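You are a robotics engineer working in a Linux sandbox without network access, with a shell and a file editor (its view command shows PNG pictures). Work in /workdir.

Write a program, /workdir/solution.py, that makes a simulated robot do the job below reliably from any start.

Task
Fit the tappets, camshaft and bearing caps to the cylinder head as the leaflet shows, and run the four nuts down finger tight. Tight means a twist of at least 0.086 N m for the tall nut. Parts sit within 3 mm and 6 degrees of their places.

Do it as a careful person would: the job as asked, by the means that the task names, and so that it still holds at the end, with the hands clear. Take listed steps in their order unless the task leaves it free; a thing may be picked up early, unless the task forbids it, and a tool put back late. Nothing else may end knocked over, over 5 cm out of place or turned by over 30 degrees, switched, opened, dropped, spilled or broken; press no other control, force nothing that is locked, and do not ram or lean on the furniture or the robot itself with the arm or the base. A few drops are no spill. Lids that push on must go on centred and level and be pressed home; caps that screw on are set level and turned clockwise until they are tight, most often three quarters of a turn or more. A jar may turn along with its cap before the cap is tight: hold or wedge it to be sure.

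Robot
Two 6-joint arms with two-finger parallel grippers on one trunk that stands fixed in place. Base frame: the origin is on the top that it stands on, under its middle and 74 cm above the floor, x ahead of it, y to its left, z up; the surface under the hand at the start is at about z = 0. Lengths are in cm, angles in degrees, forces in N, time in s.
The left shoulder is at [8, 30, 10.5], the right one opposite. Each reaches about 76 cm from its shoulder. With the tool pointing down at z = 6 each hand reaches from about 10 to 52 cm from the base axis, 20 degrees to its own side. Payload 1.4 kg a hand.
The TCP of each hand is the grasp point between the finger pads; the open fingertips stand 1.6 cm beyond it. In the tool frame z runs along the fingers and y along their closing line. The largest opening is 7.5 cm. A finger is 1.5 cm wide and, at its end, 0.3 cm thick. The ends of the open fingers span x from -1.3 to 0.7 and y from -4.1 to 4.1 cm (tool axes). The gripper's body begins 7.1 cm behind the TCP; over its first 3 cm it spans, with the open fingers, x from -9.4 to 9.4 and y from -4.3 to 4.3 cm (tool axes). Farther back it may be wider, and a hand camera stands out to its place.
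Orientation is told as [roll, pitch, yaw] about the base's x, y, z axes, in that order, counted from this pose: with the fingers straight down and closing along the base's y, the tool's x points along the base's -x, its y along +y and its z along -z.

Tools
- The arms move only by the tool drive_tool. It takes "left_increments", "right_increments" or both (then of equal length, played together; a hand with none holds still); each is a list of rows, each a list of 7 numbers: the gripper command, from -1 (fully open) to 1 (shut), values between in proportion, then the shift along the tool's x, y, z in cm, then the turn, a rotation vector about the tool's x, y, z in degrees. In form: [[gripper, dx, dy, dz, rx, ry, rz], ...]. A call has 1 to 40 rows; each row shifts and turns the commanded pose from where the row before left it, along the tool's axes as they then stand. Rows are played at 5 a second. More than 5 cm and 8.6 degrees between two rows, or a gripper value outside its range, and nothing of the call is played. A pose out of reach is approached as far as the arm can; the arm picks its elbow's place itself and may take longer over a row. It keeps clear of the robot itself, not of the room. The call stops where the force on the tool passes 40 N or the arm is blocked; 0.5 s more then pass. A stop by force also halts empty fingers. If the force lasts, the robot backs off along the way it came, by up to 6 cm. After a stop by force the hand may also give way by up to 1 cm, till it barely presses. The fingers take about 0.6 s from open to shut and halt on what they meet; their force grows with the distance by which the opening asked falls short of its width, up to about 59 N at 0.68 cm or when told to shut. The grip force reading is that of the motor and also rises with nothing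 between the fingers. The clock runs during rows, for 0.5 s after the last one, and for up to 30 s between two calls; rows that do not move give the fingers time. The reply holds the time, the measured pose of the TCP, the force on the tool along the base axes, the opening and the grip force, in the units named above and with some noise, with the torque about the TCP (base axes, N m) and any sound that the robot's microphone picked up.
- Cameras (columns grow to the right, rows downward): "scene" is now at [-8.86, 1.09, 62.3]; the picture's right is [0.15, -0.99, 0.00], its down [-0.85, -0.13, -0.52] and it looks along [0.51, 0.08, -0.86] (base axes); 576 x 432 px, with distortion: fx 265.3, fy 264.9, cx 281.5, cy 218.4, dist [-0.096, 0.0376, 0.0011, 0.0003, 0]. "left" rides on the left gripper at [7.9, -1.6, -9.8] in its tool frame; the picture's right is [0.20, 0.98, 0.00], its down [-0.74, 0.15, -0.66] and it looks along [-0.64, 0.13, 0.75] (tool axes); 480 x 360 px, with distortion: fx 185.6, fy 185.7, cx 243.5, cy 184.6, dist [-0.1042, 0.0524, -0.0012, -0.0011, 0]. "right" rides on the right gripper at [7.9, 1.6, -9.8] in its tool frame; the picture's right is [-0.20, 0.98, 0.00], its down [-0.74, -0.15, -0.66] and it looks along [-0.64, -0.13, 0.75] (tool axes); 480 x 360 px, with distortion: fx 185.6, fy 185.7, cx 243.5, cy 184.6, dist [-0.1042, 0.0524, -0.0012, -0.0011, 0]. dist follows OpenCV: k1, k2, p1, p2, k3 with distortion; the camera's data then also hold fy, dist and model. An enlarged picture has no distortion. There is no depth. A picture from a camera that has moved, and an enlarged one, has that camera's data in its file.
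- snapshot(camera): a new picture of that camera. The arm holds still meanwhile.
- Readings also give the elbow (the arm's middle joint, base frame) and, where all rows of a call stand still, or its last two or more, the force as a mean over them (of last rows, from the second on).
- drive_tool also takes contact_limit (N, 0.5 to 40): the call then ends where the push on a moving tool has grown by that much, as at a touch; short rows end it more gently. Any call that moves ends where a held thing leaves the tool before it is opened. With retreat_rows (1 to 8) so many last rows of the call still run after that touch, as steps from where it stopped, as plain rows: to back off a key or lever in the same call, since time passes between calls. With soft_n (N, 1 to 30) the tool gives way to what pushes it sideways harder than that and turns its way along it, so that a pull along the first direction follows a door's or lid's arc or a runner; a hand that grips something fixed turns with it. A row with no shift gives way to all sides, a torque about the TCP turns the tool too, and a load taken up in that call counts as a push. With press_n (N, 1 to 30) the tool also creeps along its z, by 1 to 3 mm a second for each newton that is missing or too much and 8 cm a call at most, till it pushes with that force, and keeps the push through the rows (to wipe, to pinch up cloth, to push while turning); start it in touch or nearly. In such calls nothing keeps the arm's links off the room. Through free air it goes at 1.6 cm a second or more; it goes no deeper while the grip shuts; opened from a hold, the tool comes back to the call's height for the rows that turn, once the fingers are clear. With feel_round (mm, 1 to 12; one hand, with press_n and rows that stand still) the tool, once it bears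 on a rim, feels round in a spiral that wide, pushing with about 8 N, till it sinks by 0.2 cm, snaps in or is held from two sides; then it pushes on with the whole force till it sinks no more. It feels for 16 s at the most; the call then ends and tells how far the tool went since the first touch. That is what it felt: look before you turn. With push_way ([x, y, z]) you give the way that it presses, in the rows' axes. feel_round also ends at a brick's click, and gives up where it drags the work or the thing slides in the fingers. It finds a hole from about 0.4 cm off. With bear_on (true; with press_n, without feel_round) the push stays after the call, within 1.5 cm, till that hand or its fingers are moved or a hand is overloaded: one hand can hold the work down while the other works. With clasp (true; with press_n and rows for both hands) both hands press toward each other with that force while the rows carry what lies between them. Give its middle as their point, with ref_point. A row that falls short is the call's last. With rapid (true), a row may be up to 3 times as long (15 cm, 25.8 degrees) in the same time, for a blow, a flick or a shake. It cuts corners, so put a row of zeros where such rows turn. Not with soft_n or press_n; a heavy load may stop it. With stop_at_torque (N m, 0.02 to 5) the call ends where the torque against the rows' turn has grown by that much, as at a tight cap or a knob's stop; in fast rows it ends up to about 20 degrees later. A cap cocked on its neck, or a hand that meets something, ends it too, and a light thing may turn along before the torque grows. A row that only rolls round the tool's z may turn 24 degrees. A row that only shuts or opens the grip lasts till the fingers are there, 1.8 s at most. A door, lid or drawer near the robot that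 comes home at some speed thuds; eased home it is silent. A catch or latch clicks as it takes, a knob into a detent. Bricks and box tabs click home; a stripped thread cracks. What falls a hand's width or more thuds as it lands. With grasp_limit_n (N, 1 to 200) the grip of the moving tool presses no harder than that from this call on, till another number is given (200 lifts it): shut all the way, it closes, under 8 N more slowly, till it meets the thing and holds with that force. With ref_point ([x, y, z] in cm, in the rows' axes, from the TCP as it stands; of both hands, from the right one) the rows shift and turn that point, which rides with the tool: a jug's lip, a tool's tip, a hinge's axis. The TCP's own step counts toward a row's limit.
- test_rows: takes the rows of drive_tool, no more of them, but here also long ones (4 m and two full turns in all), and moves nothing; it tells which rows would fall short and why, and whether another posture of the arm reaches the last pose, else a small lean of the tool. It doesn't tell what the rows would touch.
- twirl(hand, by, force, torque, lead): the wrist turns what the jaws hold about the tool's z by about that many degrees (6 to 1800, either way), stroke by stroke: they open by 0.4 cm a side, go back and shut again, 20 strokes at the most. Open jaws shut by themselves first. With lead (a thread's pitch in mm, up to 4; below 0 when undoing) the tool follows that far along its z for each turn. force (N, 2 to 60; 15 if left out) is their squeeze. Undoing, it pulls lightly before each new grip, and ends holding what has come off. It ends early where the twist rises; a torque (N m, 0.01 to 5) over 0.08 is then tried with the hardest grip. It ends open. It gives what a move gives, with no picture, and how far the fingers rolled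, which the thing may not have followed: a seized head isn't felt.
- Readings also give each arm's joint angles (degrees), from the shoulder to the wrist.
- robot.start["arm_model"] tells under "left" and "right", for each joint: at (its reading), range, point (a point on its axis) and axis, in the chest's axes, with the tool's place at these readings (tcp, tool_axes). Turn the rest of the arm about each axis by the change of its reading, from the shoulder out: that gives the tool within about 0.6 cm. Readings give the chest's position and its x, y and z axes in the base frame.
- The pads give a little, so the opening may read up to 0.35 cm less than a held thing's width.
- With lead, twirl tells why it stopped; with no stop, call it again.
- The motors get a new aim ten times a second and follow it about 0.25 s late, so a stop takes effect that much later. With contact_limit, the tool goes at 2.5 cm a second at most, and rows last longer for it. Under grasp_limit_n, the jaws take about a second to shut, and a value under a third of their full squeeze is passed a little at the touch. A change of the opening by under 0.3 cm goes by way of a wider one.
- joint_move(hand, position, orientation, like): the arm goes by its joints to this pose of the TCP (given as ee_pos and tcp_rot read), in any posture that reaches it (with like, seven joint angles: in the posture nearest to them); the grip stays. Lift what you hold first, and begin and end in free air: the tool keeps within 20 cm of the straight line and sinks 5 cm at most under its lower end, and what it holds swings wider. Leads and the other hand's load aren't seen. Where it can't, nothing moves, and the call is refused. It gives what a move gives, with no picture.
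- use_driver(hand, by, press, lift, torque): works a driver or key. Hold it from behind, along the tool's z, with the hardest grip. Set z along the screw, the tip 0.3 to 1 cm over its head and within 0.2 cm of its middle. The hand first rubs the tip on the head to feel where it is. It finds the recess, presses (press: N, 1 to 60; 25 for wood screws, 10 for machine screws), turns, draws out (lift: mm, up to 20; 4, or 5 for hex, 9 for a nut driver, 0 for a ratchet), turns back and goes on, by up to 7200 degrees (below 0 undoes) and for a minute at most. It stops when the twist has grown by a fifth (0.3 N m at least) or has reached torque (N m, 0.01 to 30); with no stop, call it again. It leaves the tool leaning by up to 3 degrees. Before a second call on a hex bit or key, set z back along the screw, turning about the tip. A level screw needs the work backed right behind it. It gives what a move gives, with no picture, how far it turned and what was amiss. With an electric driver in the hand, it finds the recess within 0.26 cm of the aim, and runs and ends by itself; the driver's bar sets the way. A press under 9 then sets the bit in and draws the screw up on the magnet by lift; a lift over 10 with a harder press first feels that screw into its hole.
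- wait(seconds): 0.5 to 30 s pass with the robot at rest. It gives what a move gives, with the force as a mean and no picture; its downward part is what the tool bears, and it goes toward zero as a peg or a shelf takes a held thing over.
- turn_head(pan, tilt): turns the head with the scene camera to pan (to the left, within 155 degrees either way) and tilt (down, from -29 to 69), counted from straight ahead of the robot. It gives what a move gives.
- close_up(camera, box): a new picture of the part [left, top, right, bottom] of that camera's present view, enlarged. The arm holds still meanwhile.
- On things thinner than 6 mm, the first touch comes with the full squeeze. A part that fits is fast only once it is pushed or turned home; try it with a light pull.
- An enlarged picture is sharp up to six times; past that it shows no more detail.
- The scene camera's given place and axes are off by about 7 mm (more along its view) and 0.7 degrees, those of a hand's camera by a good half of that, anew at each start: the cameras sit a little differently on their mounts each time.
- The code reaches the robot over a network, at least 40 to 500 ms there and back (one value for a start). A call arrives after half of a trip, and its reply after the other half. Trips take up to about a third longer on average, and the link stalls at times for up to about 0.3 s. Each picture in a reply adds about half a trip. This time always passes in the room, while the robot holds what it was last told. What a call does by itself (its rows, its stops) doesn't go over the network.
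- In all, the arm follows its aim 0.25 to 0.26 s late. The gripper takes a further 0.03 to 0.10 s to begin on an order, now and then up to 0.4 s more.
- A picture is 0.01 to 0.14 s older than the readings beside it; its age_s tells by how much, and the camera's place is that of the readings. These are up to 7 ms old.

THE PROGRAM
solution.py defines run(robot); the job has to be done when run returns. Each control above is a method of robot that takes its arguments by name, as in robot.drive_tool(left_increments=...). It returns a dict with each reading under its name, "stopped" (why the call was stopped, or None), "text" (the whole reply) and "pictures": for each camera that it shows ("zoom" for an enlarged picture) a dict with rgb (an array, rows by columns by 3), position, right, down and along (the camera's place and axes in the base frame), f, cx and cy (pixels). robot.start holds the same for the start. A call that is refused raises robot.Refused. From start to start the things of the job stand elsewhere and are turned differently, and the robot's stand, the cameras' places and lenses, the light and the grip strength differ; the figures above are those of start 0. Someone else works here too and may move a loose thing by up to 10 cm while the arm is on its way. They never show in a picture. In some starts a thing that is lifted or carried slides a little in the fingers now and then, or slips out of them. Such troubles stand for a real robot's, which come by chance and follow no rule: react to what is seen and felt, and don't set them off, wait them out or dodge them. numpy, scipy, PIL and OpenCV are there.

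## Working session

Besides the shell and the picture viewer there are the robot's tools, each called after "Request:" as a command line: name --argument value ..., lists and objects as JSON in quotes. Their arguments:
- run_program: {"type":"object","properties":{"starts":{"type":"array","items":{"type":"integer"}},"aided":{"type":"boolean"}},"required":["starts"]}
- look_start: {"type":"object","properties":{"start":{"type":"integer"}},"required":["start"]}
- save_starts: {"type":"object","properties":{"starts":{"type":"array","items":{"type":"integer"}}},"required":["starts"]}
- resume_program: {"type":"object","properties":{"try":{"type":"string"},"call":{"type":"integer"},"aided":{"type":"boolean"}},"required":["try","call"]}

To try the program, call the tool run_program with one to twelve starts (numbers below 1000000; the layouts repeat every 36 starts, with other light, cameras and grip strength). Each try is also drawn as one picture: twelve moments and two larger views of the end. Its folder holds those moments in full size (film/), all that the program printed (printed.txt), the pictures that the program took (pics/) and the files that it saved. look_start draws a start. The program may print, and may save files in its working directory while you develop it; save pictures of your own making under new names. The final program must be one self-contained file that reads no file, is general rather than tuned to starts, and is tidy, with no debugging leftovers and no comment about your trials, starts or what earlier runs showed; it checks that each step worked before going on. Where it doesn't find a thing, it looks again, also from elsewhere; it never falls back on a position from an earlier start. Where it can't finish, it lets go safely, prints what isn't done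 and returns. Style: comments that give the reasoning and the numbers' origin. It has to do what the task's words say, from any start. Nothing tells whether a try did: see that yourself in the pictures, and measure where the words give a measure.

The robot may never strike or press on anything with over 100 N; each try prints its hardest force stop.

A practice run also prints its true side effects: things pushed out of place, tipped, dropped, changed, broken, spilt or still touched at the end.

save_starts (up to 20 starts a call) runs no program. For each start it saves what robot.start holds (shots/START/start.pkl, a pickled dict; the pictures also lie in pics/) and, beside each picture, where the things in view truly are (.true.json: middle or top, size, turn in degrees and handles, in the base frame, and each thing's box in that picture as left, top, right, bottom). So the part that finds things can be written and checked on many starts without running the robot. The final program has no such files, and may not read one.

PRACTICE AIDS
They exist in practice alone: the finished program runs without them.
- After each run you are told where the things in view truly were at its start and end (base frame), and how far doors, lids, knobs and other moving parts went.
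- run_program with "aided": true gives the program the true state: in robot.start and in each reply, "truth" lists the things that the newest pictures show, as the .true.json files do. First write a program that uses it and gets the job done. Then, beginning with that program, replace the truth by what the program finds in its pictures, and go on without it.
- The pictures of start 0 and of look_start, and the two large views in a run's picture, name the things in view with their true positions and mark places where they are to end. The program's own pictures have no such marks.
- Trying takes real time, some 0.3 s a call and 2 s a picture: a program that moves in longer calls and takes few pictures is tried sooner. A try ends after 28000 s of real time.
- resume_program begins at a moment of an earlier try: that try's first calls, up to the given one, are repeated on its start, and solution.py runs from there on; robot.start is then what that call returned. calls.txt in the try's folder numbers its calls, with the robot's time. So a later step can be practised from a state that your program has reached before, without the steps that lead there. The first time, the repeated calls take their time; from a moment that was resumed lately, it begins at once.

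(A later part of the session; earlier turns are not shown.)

Request:
run_program --starts '[0,3,10]' --aided true

```text
start 0: the program ran to its end; ended at 1433 s after 736 calls; force stops 0; side effects: none; picture: runs/015_start0/film.png
truly, at the start (base frame, cm): small black tappet middle [30.5, -31.6, 1.3], turned 115.0 degrees; large bright tappet middle [40.4, -19.7, 1.3], turned 8.0 degrees; small black tappet middle [45.5, 30.3, 1.3], turned -165.0 degrees; bearing cap middle [16.4, 13.5, 0.9], turned 9.0 degrees; bearing cap middle [44.7, -34.1, 0.9], turned -100.0 degrees; camshaft middle [44.0, 5.7, 3.7], turned -90.0 degrees; tall nut middle [33.2, 26.0, 0.7], turned 112.0 degrees; tall nut middle [21.5, 31.1, 0.7], turned -91.0 degrees; tall nut middle [37.2, -14.6, 0.7], turned -3.0 degrees; tall nut middle [17.3, -1.7, 0.7], turned 81.0 degrees; leaflet middle [61.8, 1.2, 13.3], turned -87.0 degrees
truly, at the end (base frame, cm): small black tappet middle [31.0, -4.3, 7.3], turned 160.0 degrees; large bright tappet middle [31.0, 2.9, 7.3], turned 37.0 degrees; large bright tappet middle [31.0, 7.7, 7.3], turned 124.0 degrees; small black tappet middle [31.0, 14.9, 7.3], turned 150.0 degrees; bearing cap middle [31.0, 11.3, 10.9], turned 90.0 degrees; bearing cap middle [31.0, -0.8, 10.9], turned -90.0 degrees; camshaft middle [31.0, 6.7, 10.0], turned -90.0 degrees; tall nut middle [33.8, 11.3, 13.3], turned 30.0 degrees; tall nut middle [21.5, 31.1, 0.7], turned -91.0 degrees; tall nut middle [28.2, -0.7, 12.5], turned 15.0 degrees; tall nut middle [28.2, 11.3, 12.5], turned 77.0 degrees
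', 'follow_nut', 'seen_on_head', 'head_near'] [('left', array([ 33.29,  11.46,  17.12])), ('right', array([ 26.16, -37.10,  16.43]))] 
705 t1386 stroke 6.00 left 60 [-34.10   9.68  87.84  69.36  82.75 -31.78] 
     708 left sees Head  0.91 65 [ 0.02 -0.05 -0.00] [-0.21 -0.36 -0.10]
Setback: the hand's camera does not make out the head.
708 t1389 TROUBLE at ['step', 'run_down', 'follow_nut', 'seen_on_head', 'head_near'] [('left', array([ 33.42,  11.27,  17.05])), ('right', array([ 26.16, -37.10,  16.43]))] 
710 t1393 stroke 6.55 left 60 [-34.10   9.68  87.84  69.36  82.75 -31.78] 
     713 left sees Head  0.90 65 [ 0.02 -0.02 -0.02] [ 0.12 -0.21  0.10]
Setback: the hand's camera does not make out the head.
713 t1396 TROUBLE at ['step', 'run_down', 'follow_nut', 'seen_on_head', 'head_near'] [('left', array([ 33.40,  11.38,  17.07])), ('right', array([ 26.16, -37.10,  16.43]))] 
715 t1401 stroke 5.78 left 60 [-34.10   9.68  87.84  69.36  82.75 -31.78] 
     718 left sees Head  0.86 68 [ 0.00 -0.07 -0.01] [-0.10 -0.33 -0.16]
Setback: the hand's camera does not make out the head.
718 t1403 TROUBLE at ['step', 'run_down', 'follow_nut', 'seen_on_head', 'head_near'] [('left', array([ 33.40,  11.29,  17.09])), ('right', array([ 26.16, -37.10,  16.43]))] 
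720 t1408 stroke 7.44 left 60 [-39.37  -2.08 102.72  54.63  72.62 -34.14] 
     723 left sees Head  0.93 33 [-0.08 -0.12  0.06] [-0.09  0.23  0.14]
Setback: the hand's camera does not make out the head.
723 t1411 TROUBLE at ['step', 'run_down', 'follow_nut', 'seen_on_head', 'head_near'] [('left', array([ 33.04,  11.32,  17.33])), ('right', array([ 26.16, -37.10,  16.43]))] 
725 t1415 stroke 7.44 left 60 [-34.10   9.68  87.84  69.36  82.75 -31.78] 
     728 left sees Head  0.93 68 [-0.02 -0.05 -0.03] [ 0.22 -0.09  0.09]
Setback: the hand's camera does not make out the head.
728 t1418 TROUBLE at ['step', 'run_down', 'follow_nut', 'seen_on_head', 'head_near'] [('left', array([ 33.41,  11.16,  17.06])), ('right', array([ 26.16, -37.10,  16.43]))] 
730 t1422 stroke 7.30 left 60 [-39.37  -2.08 102.72  54.63  72.62 -34.14] 
     733 left sees Head  0.93 34 [-0.10 -0.14  0.12] [-0.19  0.26  0.16]
Setback: the hand's camera does not make out the head.
733 t1425 TROUBLE at ['step', 'run_down', 'follow_nut', 'seen_on_head', 'head_near'] [('left', array([ 33.01,  11.29,  17.30])), ('right', array([ 26.16, -37.10,  16.43]))] 
Not done: the nut at 2.8, -6.0 cm is not fitted; the nut at 2.8, 6.0 cm is not tight.
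real 1475 cpu 40

start 3: the program ran to its end; ended at 1442 s after 937 calls; force stops 0; side effects: none; picture: runs/015_start3/film.png
truly, at the start (base frame, cm): small black tappet middle [49.2, -42.4, 1.3], turned 32.0 degrees; large bright tappet middle [22.8, -50.8, 1.3], turned 135.0 degrees; large bright tappet middle [33.7, 21.4, 1.3], turned 65.0 degrees; small black tappet middle [49.1, -3.1, 1.3], turned 45.0 degrees; bearing cap middle [12.3, 16.1, 0.9], turned -74.0 degrees; bearing cap middle [17.3, -28.6, 0.9], turned -162.0 degrees; camshaft middle [37.4, 2.9, 2.3], turned 100.0 degrees; tall nut middle [48.2, 25.5, 0.7], turned -119.0 degrees; tall nut middle [49.7, 19.5, 0.7], turned -5.0 degrees; tall nut middle [37.2, -40.8, 0.7], turned 35.0 degrees; tall nut middle [39.0, -35.2, 0.7], turned -171.0 degrees; leaflet middle [64.8, -3.9, 13.3], turned -84.0 degrees
truly, at the end (base frame, cm): small black tappet middle [31.0, -24.3, 7.3], turned 76.0 degrees; large bright tappet middle [31.0, -17.1, 7.3], turned -134.0 degrees; large bright tappet middle [31.0, -12.3, 7.3], turned 34.0 degrees; small black tappet middle [31.0, -5.1, 7.3], turned 29.0 degrees; bearing cap middle [31.0, -8.7, 10.9], turned -90.0 degrees; bearing cap middle [31.1, -20.7, 10.9], turned -90.0 degrees; camshaft middle [31.0, -13.4, 10.0], turned -90.0 degrees; tall nut middle [40.4, 2.0, 0.7], turned -137.0 degrees; tall nut middle [28.2, -8.7, 12.5], turned -43.0 degrees; tall nut middle [40.7, -36.0, 0.7], turned -93.0 degrees; tall nut middle [28.2, -20.7, 12.5], turned -161.0 degrees
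  23.00 101.00  59.00  76.00 -84.00] [ 18.00   3.00  96.00  70.00  95.00  19.00] 
     894 right sees nut  0.90 94 [ 0.04  0.03 -0.06] [ 0.19 -0.04  0.27]
     896 right sees nut  0.94 94 [ 0.06  0.01 -0.01] [ 0.20 -0.07  0.09]
   897 down err [-0.07 -0.09  0.12] [ 0.16  0.04  0.13] F [-0.00 -1.00  2.00] op 3.28 0.0
   898 shut err [-0.07 -0.06  0.03] [-0.00 -0.05 -0.11] F [-1.00 -1.00  2.00] op 1.62 58.5
   899 lifted  F [-1.00  1.00 -4.00] op 1.62 58.6
     900 right sees nut held 0.95 53 [ 0.01  0.02 -0.03] [ 0.09  0.14  0.08]
     902 right sees nut held 0.91 53 [ 0.02 -0.01 -0.02] [-0.09  0.08 -0.05]
     903 right sees Head  0.84 68 [-0.10 -0.11 -0.08] [-0.04  0.03  0.09]
Setback: the hand's camera does not make out the head.
903 t1401 TROUBLE at ['step', 'fit_next', 'bring', 'insert', 'head_near'] [('left', array([ 26.17,  37.02,  16.37])), ('right', array([ 33.36, -20.74,  16.96]))] 
     908 right sees nut held 0.97 53 [-0.01  0.01  0.01] [ 0.10 -0.04 -0.06]
   910 set down err [-0.02 -0.04 -0.25] [ 0.05  0.11 -0.05] F [ 2.00 -0.00  2.00] op 1.6 59.1
     914 right sees nut  0.92 94 [ 0.19  0.00 -0.39] [-0.30  0.28  0.02]
914 t1415 move nut right 5.76 [ 47.76 -30.18  -0.39] the nut at 2.8, -6.0 cm lean 22.00 [   3.00   31.00   88.00   51.00  109.00   55.00] [ 20.00  -4.00 103.00  62.00  98.00  19.00] 
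     917 right sees nut  0.93 94 [-0.00  0.04  0.02] [-0.16  0.34  0.19]
     919 right sees nut  0.90 94 [ 0.03  0.04 -0.06] [ 0.03  0.11 -0.02]
   920 down err [-0.06 -0.17  0.03] [ 0.21  0.10  0.22] F [ 1.00 -1.00  2.00] op 3.3 0.0
   921 shut err [-0.09 -0.16  0.00] [ 0.20  0.11  0.22] F [ 1.00  0.00  2.00] op 1.6 58.9
   922 lifted  F [-5.00 -0.00 -3.00] op 1.6 58.0
     923 right sees nut held 0.97 56 [-0.09  0.02 -0.04] [ 0.09 -0.34 -0.66]
     925 right sees nut held 0.96 57 [ 0.00 -0.00 -0.00] [-0.08  0.14 -0.31]
     926 right sees Head  0.85 57 [-0.15 -0.09 -0.08] [-0.03  0.07  0.16]
Setback: the hand's camera does not make out the head.
926 t1427 TROUBLE at ['step', 'fit_next', 'bring', 'insert', 'head_near'] [('left', array([ 26.17,  37.02,  16.37])), ('right', array([ 33.63, -20.65,  17.20]))] 
     930 right sees nut held 0.95 57 [-0.01  0.00  0.01] [-0.00 -0.02 -0.03]
   932 set down err [ 0.16  0.05 -0.07] [ 0.00  0.01  0.30] F [-0.00 -1.00  2.00] op 1.6 58.3
     936 right sees nut  0.96 94 [ 0.18 -0.08 -0.28] [-0.56  0.31 -0.43]
Not done: the nut at 2.8, -6.0 cm is not fitted; the nut at 2.8, 6.0 cm is not fitted.
real 1685 cpu 56

start 10: the program ran to its end; ended at 768 s after 616 calls; force stops 0; side effects: none; picture: runs/015_start10/film.png
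truly, at the start (base frame, cm): small black tappet middle [41.7, -8.0, 1.3], turned 142.0 degrees; large bright tappet middle [12.4, -21.8, 1.3], turned 109.0 degrees; large bright tappet middle [34.7, 48.7, 1.3], turned 174.0 degrees; small black tappet middle [19.9, 16.9, 1.3], turned 122.0 degrees; bearing cap middle [49.6, 26.4, 0.9], turned 80.0 degrees; bearing cap middle [15.6, 1.6, 0.9], turned -84.0 degrees; camshaft middle [38.9, 12.3, 2.2], turned 92.0 degrees; tall nut middle [13.9, 13.6, 0.7], turned -40.0 degrees; tall nut middle [24.6, 31.0, 0.7], turned 124.0 degrees; tall nut middle [36.6, -18.7, 0.7], turned 152.0 degrees; tall nut middle [48.9, -9.2, 0.7], turned -11.0 degrees; leaflet middle [63.6, -6.0, 13.3], turned -88.0 degrees
truly, at the end (base frame, cm): small black tappet middle [31.0, -4.3, 7.3], turned 158.0 degrees; large bright tappet middle [31.0, 2.9, 7.3], turned -178.0 degrees; large bright tappet middle [31.0, 7.7, 7.3], turned 84.0 degrees; small black tappet middle [31.0, 14.9, 7.3], turned 108.0 degrees; bearing cap middle [49.6, 26.4, 0.9], turned 80.0 degrees; bearing cap middle [15.6, 1.6, 0.9], turned -84.0 degrees; camshaft middle [31.0, 5.6, 10.4], turned -90.0 degrees; tall nut middle [13.9, 13.6, 0.7], turned -40.0 degrees; tall nut middle [24.6, 31.0, 0.7], turned 124.0 degrees; tall nut middle [36.6, -18.7, 0.7], turned 152.0 degrees; tall nut middle [48.9, -9.2, 0.7], turned -11.0 degrees
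82 305 ['camshaft'] 
     565 right sees camshaft  0.16 111 
     566 right sees camshaft  0.12 227 
     567 right sees camshaft  0.14 121 
     568 right sees camshaft  0.14 128 
569 t708 viewpoint left 69 215 ['camshaft'] 
     572 left sees camshaft  0.29 66 
573 t712 viewpoint left 50 141 ['camshaft'] 
     576 left sees camshaft  0.19 150 
     577 left sees camshaft  0.18 249 
     578 left sees camshaft  0.19 159 
     579 left sees camshaft  0.18 268 
580 t722 viewpoint right 30 105 ['camshaft'] 
     583 right sees camshaft  0.46 144 
     584 right sees camshaft  0.47 183 
     585 right sees camshaft  0.46 94 
     586 right sees camshaft  0.45 119 
587 t731 viewpoint right 30 98 ['camshaft'] 
     590 right sees camshaft  0.20 152 
     591 right sees camshaft  0.13 195 
     592 right sees camshaft  0.20 165 
     593 right sees camshaft  0.15 219 
594 t739 viewpoint left 24 89 ['camshaft'] 
     597 left sees camshaft  0.14 174 
     598 left sees camshaft  0.15 226 
599 t749 viewpoint right 25 82 ['camshaft'] 
     602 right sees camshaft  0.32 10 
     603 right sees camshaft  0.13 196 
604 t754 viewpoint right 20 79 ['camshaft'] 
     607 right sees camshaft  0.23 245 
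     608 right sees camshaft  0.25 214 
609 t760 viewpoint left 23 79 ['camshaft'] 
     612 left sees camshaft  0.19 185 
     613 left sees camshaft  0.17 191 
     614 left sees camshaft  0.18 142 
     615 left sees camshaft  0.17 206 
616 t768 survey: missing ['camshaft'] head [ 30.96   5.26] 0.22 cpu 151.93 
      cap [ 15.54   1.50   0.81] yaw -84 tilt 0 (array([-0.06, -0.10, -0.09]), -84.0, 0)
      cap [ 49.29  26.38   0.83] yaw -100 tilt 0 (array([-0.31, -0.02, -0.07]), 80.0, 0)
      nut [ 24.40  30.91   0.70] yaw 124 tilt 0 (array([-0.20, -0.09,  0.00]), 124.0, 0)
      nut [ 13.74  13.53   0.72] yaw 139 tilt 0 (array([-0.16, -0.07,  0.02]), -40.0, 0)
      nut [48.74 -9.14  0.71] yaw 108 tilt 0 (array([-0.16,  0.06,  0.01]), -11.0, 0)
      nut [ 36.49 -18.76   0.71] yaw 92 tilt 0 (array([-0.11, -0.06,  0.01]), 152.0, 0)
Setback: a camshaft is not to be found.
616 t768 TROUBLE at ['step', 'fit_next'] [('left', array([ 25.50,  37.77,  17.43])), ('right', array([ 26.26, -37.58,  16.93]))] 
Not done: the camshaft is not fitted; the cap at -6.0 cm is not fitted; the cap at 6.0 cm is not fitted; the nut at -2.8, -6.0 cm is not fitted; the nut at -2.8, 6.0 cm is not fitted; the nut at 2.8, -6.0 cm is not fitted; the nut at 2.8, 6.0 cm is not fitted.
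real 937 cpu 152
```

```bash
cd /workdir && grep -v "scene sees" runs/015_start0/printed.txt | cut -c1-170 | sed -n '1,/move nut/p' | grep -v "held\|sees Head" | head -150
```

```text
49 t82 survey: missing [] head [ 30.94   5.30] 0.11 cpu 12.97 
      camshaft [ 43.94   5.36   3.55] yaw 90 tilt 5 (array([-0.06, -0.34, -0.15]), -90.0, 0)
      cap [ 16.29  13.53   0.85] yaw -171 tilt 0 (array([-0.11,  0.03, -0.05]), 9.0, 0)
      cap [ 44.60 -34.01   0.85] yaw -99 tilt 0 (array([-0.10,  0.09, -0.05]), -100.0, 0)
      large tappet [ 22.41  41.28   1.29] yaw 90 tilt 0 (array([-0.19, -0.02, -0.01]), -161.0, 0)
      large tappet [ 40.30 -19.63   1.28] yaw 90 tilt 0 (array([-0.10,  0.07, -0.02]), 8.0, 0)
      small tappet [ 30.42 -31.61   1.27] yaw 90 tilt 0 (array([-0.08, -0.01, -0.03]), 115.0, 0)
      small tappet [ 45.23  30.36   1.25] yaw 90 tilt 0 (array([-0.27,  0.06, -0.05]), -165.0, 0)
      nut [ 21.39  31.11   0.71] yaw 147 tilt 0 (array([-0.11,  0.01,  0.01]), -91.0, 0)
      nut [17.18 -1.68  0.72] yaw 142 tilt 0 (array([-0.12,  0.02,  0.02]), 81.0, 0)
      nut [ 33.03  26.02   0.69] yaw 112 tilt 0 (array([-0.17,  0.02, -0.01]), 112.0, 0)
      nut [ 37.09 -14.58   0.71] yaw 117 tilt 0 (array([-0.11,  0.02,  0.01]), -3.0, 0)
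49 t82 move large tappet left 4.39 [22.41 41.28 -0.01] the large tappet at 2.4 cm lean 0.00 [ 34.00  -2.00 129.00  52.00  91.00   5.00] [-42.00  23.00  84.00  72.00  91.0
     52 left sees large tappet  0.77 95 [-0.17  0.17 -0.05] [ 0.36  0.38 -0.05]
     54 left sees large tappet  0.81 98 [ 0.02 -0.01 -0.00] [ 0.33 -0.06 -0.21]
   55 down err [-0.03 -0.25  0.05] [ 0.14  0.47  0.03] F [-0.00  1.00  3.00] op 4.51 0.1
   56 shut err [-0.04 -0.26  0.06] [ 0.14  0.47  0.03] F [ 0.00  1.00  2.00] op 2.76 59.2
   57 lifted  F [-2.00  1.00 -3.00] op 2.76 58.7
   64 hover err [-0.00  0.01 -0.36] [-0.14  0.37  0.11] F [ 6.00 -3.00  0.00] op 2.76 58.6
   65 peck err [-0.01 -0.04 -0.57] [-0.18  0.07  0.12] F [ 5.00 -3.00  1.00] op 2.76 59.2
   67 seat err [-0.02 -0.03 -0.04] [-0.18  0.07  0.12] F [ 5.00 -3.00  1.00] op 2.76 58.8
     71 left sees large tappet  0.70 98 [-0.03 -0.01 -0.09] [-0.18 -0.16  0.00]
71 t121    seat off [-0.03 -0.01 -0.09] [-0.18 -0.16  0.00] [('large b', [31.0, 7.7, 7.3], 124.0, 0)]
71 t121 move large tappet right 4.60 [ 40.30 -19.63  -0.02] the large tappet at -2.4 cm lean 15.00 [ 18.00  16.00 107.00  40.00  92.00  -2.00] [ 54.00  27.00  77.00  60.0
     75 right sees large tappet  0.90 102 [-0.06 -0.25 -0.29] [ 0.10  0.15 -0.03]
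     77 right sees large tappet  0.89 99 [-0.03  0.04 -0.02] [ 0.12  0.38 -0.06]
   78 down err [-0.15  0.05  0.21] [-0.23  0.11 -0.08] F [ 0.00  0.00  3.00] op 4.51 0.2
   79 shut err [-0.16  0.04  0.17] [-0.18  0.20 -0.08] F [ 1.00  1.00  4.00] op 2.76 58.9
   80 lifted  F [ 3.00  0.00 -2.00] op 2.76 58.9
   89 hover err [-0.03 -0.02 -0.17] [-0.10  0.20  0.20] F [ 3.00  6.00  1.00] op 2.76 59.0
   90 peck err [ 0.00 -0.07 -0.61] [-0.11  0.10  0.27] F [ 3.00  6.00  1.00] op 2.76 59.1
   91 seat err [-0.00 -0.08  0.08] [-0.14 -0.09  0.29] F [ 1.00  3.00 -1.00] op 2.76 59.0
     95 right sees large tappet  0.74 57 [-0.07  0.02 -0.06] [ 0.47  0.47  0.00]
95 t155    seat off [-0.07  0.02 -0.06] [ 0.47  0.47  0.00] [('large b', [31.0, 2.9, 7.3], 37.0, 0)]
95 t155 move small tappet right 4.37 [ 30.42 -31.61  -0.03] the small tappet at -9.6 cm lean 8.00 [ -2.00  -1.00 127.00  44.00  91.00  -7.00] [47.00 21.00 86.00 64.00 92.
     98 right sees small tappet  0.90 118 [-0.20 -0.19 -0.15] [ 0.03  0.36 -0.06]
     100 right sees small tappet  0.85 118 [-0.02  0.06 -0.02] [ 0.14  0.09 -0.10]
   101 down err [-0.17 -0.04 -0.03] [-0.01  0.26  0.09] F [-0.00  1.00  2.00] op 3.95 0.0
   102 shut err [-0.15 -0.04 -0.05] [-0.02  0.16  0.09] F [ 1.00  1.00  2.00] op 2.27 58.9
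   103 lifted  F [-0.00  1.00 -2.00] op 2.27 58.8
   113 hover err [-0.00 -0.06  0.18] [-0.18 -0.13 -0.08] F [-0.00  0.00  2.00] op 2.27 58.5
   114 peck err [-0.01 -0.07 -0.83] [-0.18  0.07 -0.09] F [ 2.00  3.00  2.00] op 2.27 58.8
   114 seat err [-0.01 -0.07  0.07] [-0.18  0.07 -0.09] F [ 2.00  3.00  2.00] op 2.27 58.8
     118 right sees small tappet  0.77 118 [-0.07  0.01 -0.07] [ 0.29  0.36  0.00]
118 t188    seat off [-0.07  0.01 -0.07] [ 0.29  0.36  0.00] [('small b', [31.0, -4.3, 7.3], 160.0, 0)]
118 t188 move small tappet left 4.41 [45.23 30.36 -0.05] the small tappet at 9.6 cm lean 8.00 [  0.00  30.00  87.00  54.00  91.00   2.00] [-32.00   6.00 105.00  61.00  92
     122 left sees small tappet  0.90 118 [-0.01  0.08 -0.33] [ 0.33  0.18 -0.02]
     124 left sees small tappet  0.85 121 [-0.01 -0.00 -0.00] [ 0.05  0.09  0.03]
   125 down err [-0.03  0.09 -0.01] [ 0.24  0.01  0.02] F [ 0.00  0.00  2.00] op 3.95 0.0
   126 shut err [-0.04  0.07 -0.06] [ 0.15  0.01  0.08] F [ 1.00  0.00  4.00] op 2.27 59.2
   127 lifted  F [ 5.00  0.00 -2.00] op 2.27 58.5
   137 hover err [-0.03  0.00 -0.16] [-0.13  0.03 -0.14] F [ 0.00  1.00  2.00] op 2.27 59.5
   138 peck err [-0.01 -0.02 -0.69] [-0.11  0.04 -0.21] F [ 0.00 -0.00  2.00] op 2.27 58.8
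   138 seat err [-0.01 -0.02  0.11] [-0.11  0.04 -0.21] F [ 0.00 -0.00  2.00] op 2.27 58.8
     142 left sees small tappet  0.76 118 [-0.04 -0.05 -0.09] [-0.16  0.36 -0.00]
142 t222    seat off [-0.04 -0.05 -0.09] [-0.16  0.36 -0.00] [('small b', [31.0, 14.9, 7.3], 150.0, 0)]
142 t222 move camshaft right 4.19 [ 43.94   4.36   3.55] the camshaft lean 26.02 [ 49.00  34.00  82.00  32.00  98.00 -52.00] [ 63.00  19.00  87.00  47.00 100.00 -37.00] 
     146 right sees camshaft  0.71 246 [-0.01 -0.26 -0.14] [-0.07  4.45  0.10]
     148 right sees camshaft  0.73 246 [-0.04  0.04 -0.08] [ 0.20  0.08  0.07]
   149 down err [-0.12 -0.09  0.19] [ 0.10  0.03 -0.13] F [-3.00 -3.00  1.00] op 3.36 0.2
   150 shut err [-0.04 -0.10  0.09] [-0.00  0.03 -0.13] F [-2.00 -1.00  2.00] op 1.71 59.1
   151 lifted  F [ 0.00  0.00 -8.00] op 1.71 58.8
   160 hover err [ 0.04 -0.04  0.00] [ 0.19  0.30  0.17] F [ 2.00  5.00 -3.00] op 1.71 58.8
   161 peck err [-0.01 -0.09 -0.74] [ 0.12  0.30  0.14] F [ 1.00  5.00 -2.00] op 1.71 58.9
   163 seat err [-0.01  0.03  0.10] [ 0.13 -0.14  0.13] F [ 1.00  7.00 -2.00] op 1.71 58.9
     168 right sees camshaft  0.88 249 [-0.03  0.09 -0.10] [ 0.01 -2.04  0.07]
168 t261    seat off [-0.03  0.09 -0.10] [ 0.01 -2.04  0.07] [('camshaf', [31.0, 6.7, 10.0], -90.0, 2)]
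168 t261 move cap left 4.54 [16.29 13.53 -0.05] the cap at 6.0 cm lean 8.00 [-62.00  -6.00 134.00  44.00  93.00  20.00] [-33.00  14.00  89.00  70.00  86.00 -31.00] 
     172 left sees cap  0.94 186 [-0.29  0.22  0.02] [-0.22  0.50 -0.26]
     174 left sees cap  0.88 186 [ 0.00 -0.02  0.04] [-0.37  0.14 -0.03]
   175 down err [ 0.05  0.21 -0.09] [-0.01  0.49 -0.05] F [ 1.00 -1.00  1.00] op 3.74 0.1
   176 shut err [ 0.02  0.21 -0.10] [ 0.04  0.52 -0.01] F [ 0.00  1.00  3.00] op 2.13 59.2
   177 lifted  F [ 1.00  2.00 -4.00] op 2.13 59.0
   186 hover err [-0.01 -0.04 -0.11] [-0.08  0.12  0.26] F [ 5.00 -2.00  1.00] op 2.13 59.0
   188 peck err [-0.04 -0.11 -0.62] [ 0.32 -0.07  0.24] F [ 4.00 -3.00  3.00] op 2.13 58.8
   191 seat err [-0.05 -0.10  0.25] [ 0.63 -0.54  0.16] F [ 5.00 -3.00  7.00] op 2.13 59.0
     195 left sees cap  0.91 104 [ 0.09  0.09 -0.12] [ 0.83 -0.04 -0.02]
195 t302    seat off [ 0.09  0.09 -0.12] [ 0.83 -0.04 -0.02] [('bearing', [31.0, 11.3, 10.9], 90.0, 0)]
195 t302 move cap right 4.56 [ 44.60 -34.01  -0.05] the cap at -6.0 cm lean 15.00 [ -4.00  17.00 107.00  39.00  93.00  -0.00] [  55.00   18.00   82.00   68.00  104.00   4
     199 right sees cap  0.84 186 [ 0.12  0.24 -0.30] [ 0.29 -0.35  0.07]
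     201 right sees cap  0.86 186 [ 0.04  0.02  0.01] [-0.33 -0.11 -0.03]
   202 down err [-0.21  0.16  0.06] [ 0.10  0.38  0.02] F [ 1.00  0.00  4.00] op 3.81 0.1
   203 shut err [-0.27  0.06 -0.08] [-0.17  0.38 -0.17] F [ 1.00  1.00  3.00] op 2.1 59.1
   204 lifted  F [-0.00  1.00 -4.00] op 2.1 59.2
   214 hover err [ 0.04 -0.08 -0.17] [ 0.07  0.05  0.12] F [ 1.00  1.00 -1.00] op 2.1 58.8
   216 peck err [ 0.06 -0.06 -0.72] [ 0.06  0.04  0.07] F [ 3.00  5.00  1.00] op 2.1 59.5
   219 seat err [ 0.03 -0.10  0.18] [-0.43 -0.33  0.21] F [ 3.00  6.00  4.00] op 2.1 59.3
     223 right sees cap  0.86 121 [-0.24 -0.02  0.22] [ 0.27  1.02 -0.24]
223 t342    seat off [-0.24 -0.02  0.22] [ 0.27  1.02 -0.24] [('bearing', [31.0, -0.8, 10.9], -90.0, 0)]
Setback: the cap does not sit in its place.
223 t342 TROUBLE at ['step', 'fit_next', 'bring', 'check_seat'] [('left', array([ 25.59,  37.08,  16.75])), ('right', array([27.64, -1.08, 14.83]))] 
225 t348 move cap left 5.60 [30.71 -0.72 10.14] the cap at -6.0 cm lean 30.00 [-55.00  18.00  84.00  59.00  67.00 -49.00] [-55.00  18.00  86.00  57.00  66.00 -49.00] 
     229 left sees cap  0.92 148 [ 0.23 -0.17 -0.19] [ 0.15 -0.94  0.13]
     231 left sees cap  0.81 148 [-0.04 -0.02  0.06] [-0.87  0.04  0.06]
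   232 down err [-0.34 -0.04 -0.00] [ 0.01  0.43  0.33] F [ 4.00 -6.00  2.00] op 2.94 0.0
   233 shut err [-0.33  0.00 -0.06] [-0.09  0.48  0.38] F [ 2.00 -5.00  2.00] op 2.13 59.2
   234 lifted  F [-3.00  6.00 -5.00] op 2.13 58.8
   244 hover err [-0.14 -0.01 -0.19] [-0.24  0.17  0.13] F [ 4.00 -5.00  2.00] op 2.13 59.3
   246 peck err [-0.14 -0.06 -0.72] [ 0.07  0.13 -0.19] F [ 4.00 -5.00  3.00] op 2.13 59.0
   249 seat err [-0.07 -0.14  0.24] [ 0.41 -0.22 -0.48] F [ 4.00 -5.00  5.00] op 2.13 58.9
     253 left sees cap  0.89 153 [ 0.02 -0.05  0.05] [ 0.15 -0.16  0.26]
253 t387    seat off [ 0.02 -0.05  0.05] [ 0.15 -0.16  0.26] [('bearing', [31.0, -0.8, 10.9], -90.0, 0)]
253 t387 move nut right 4.29 [ 37.09 -14.58   0.01] the nut at -2.8, -6.0 cm lean 15.00 [ 28.00  15.00 111.00  38.00  92.00  -4.00] [ 54.00  16.00  80.00  67.00  90.00 -1
```

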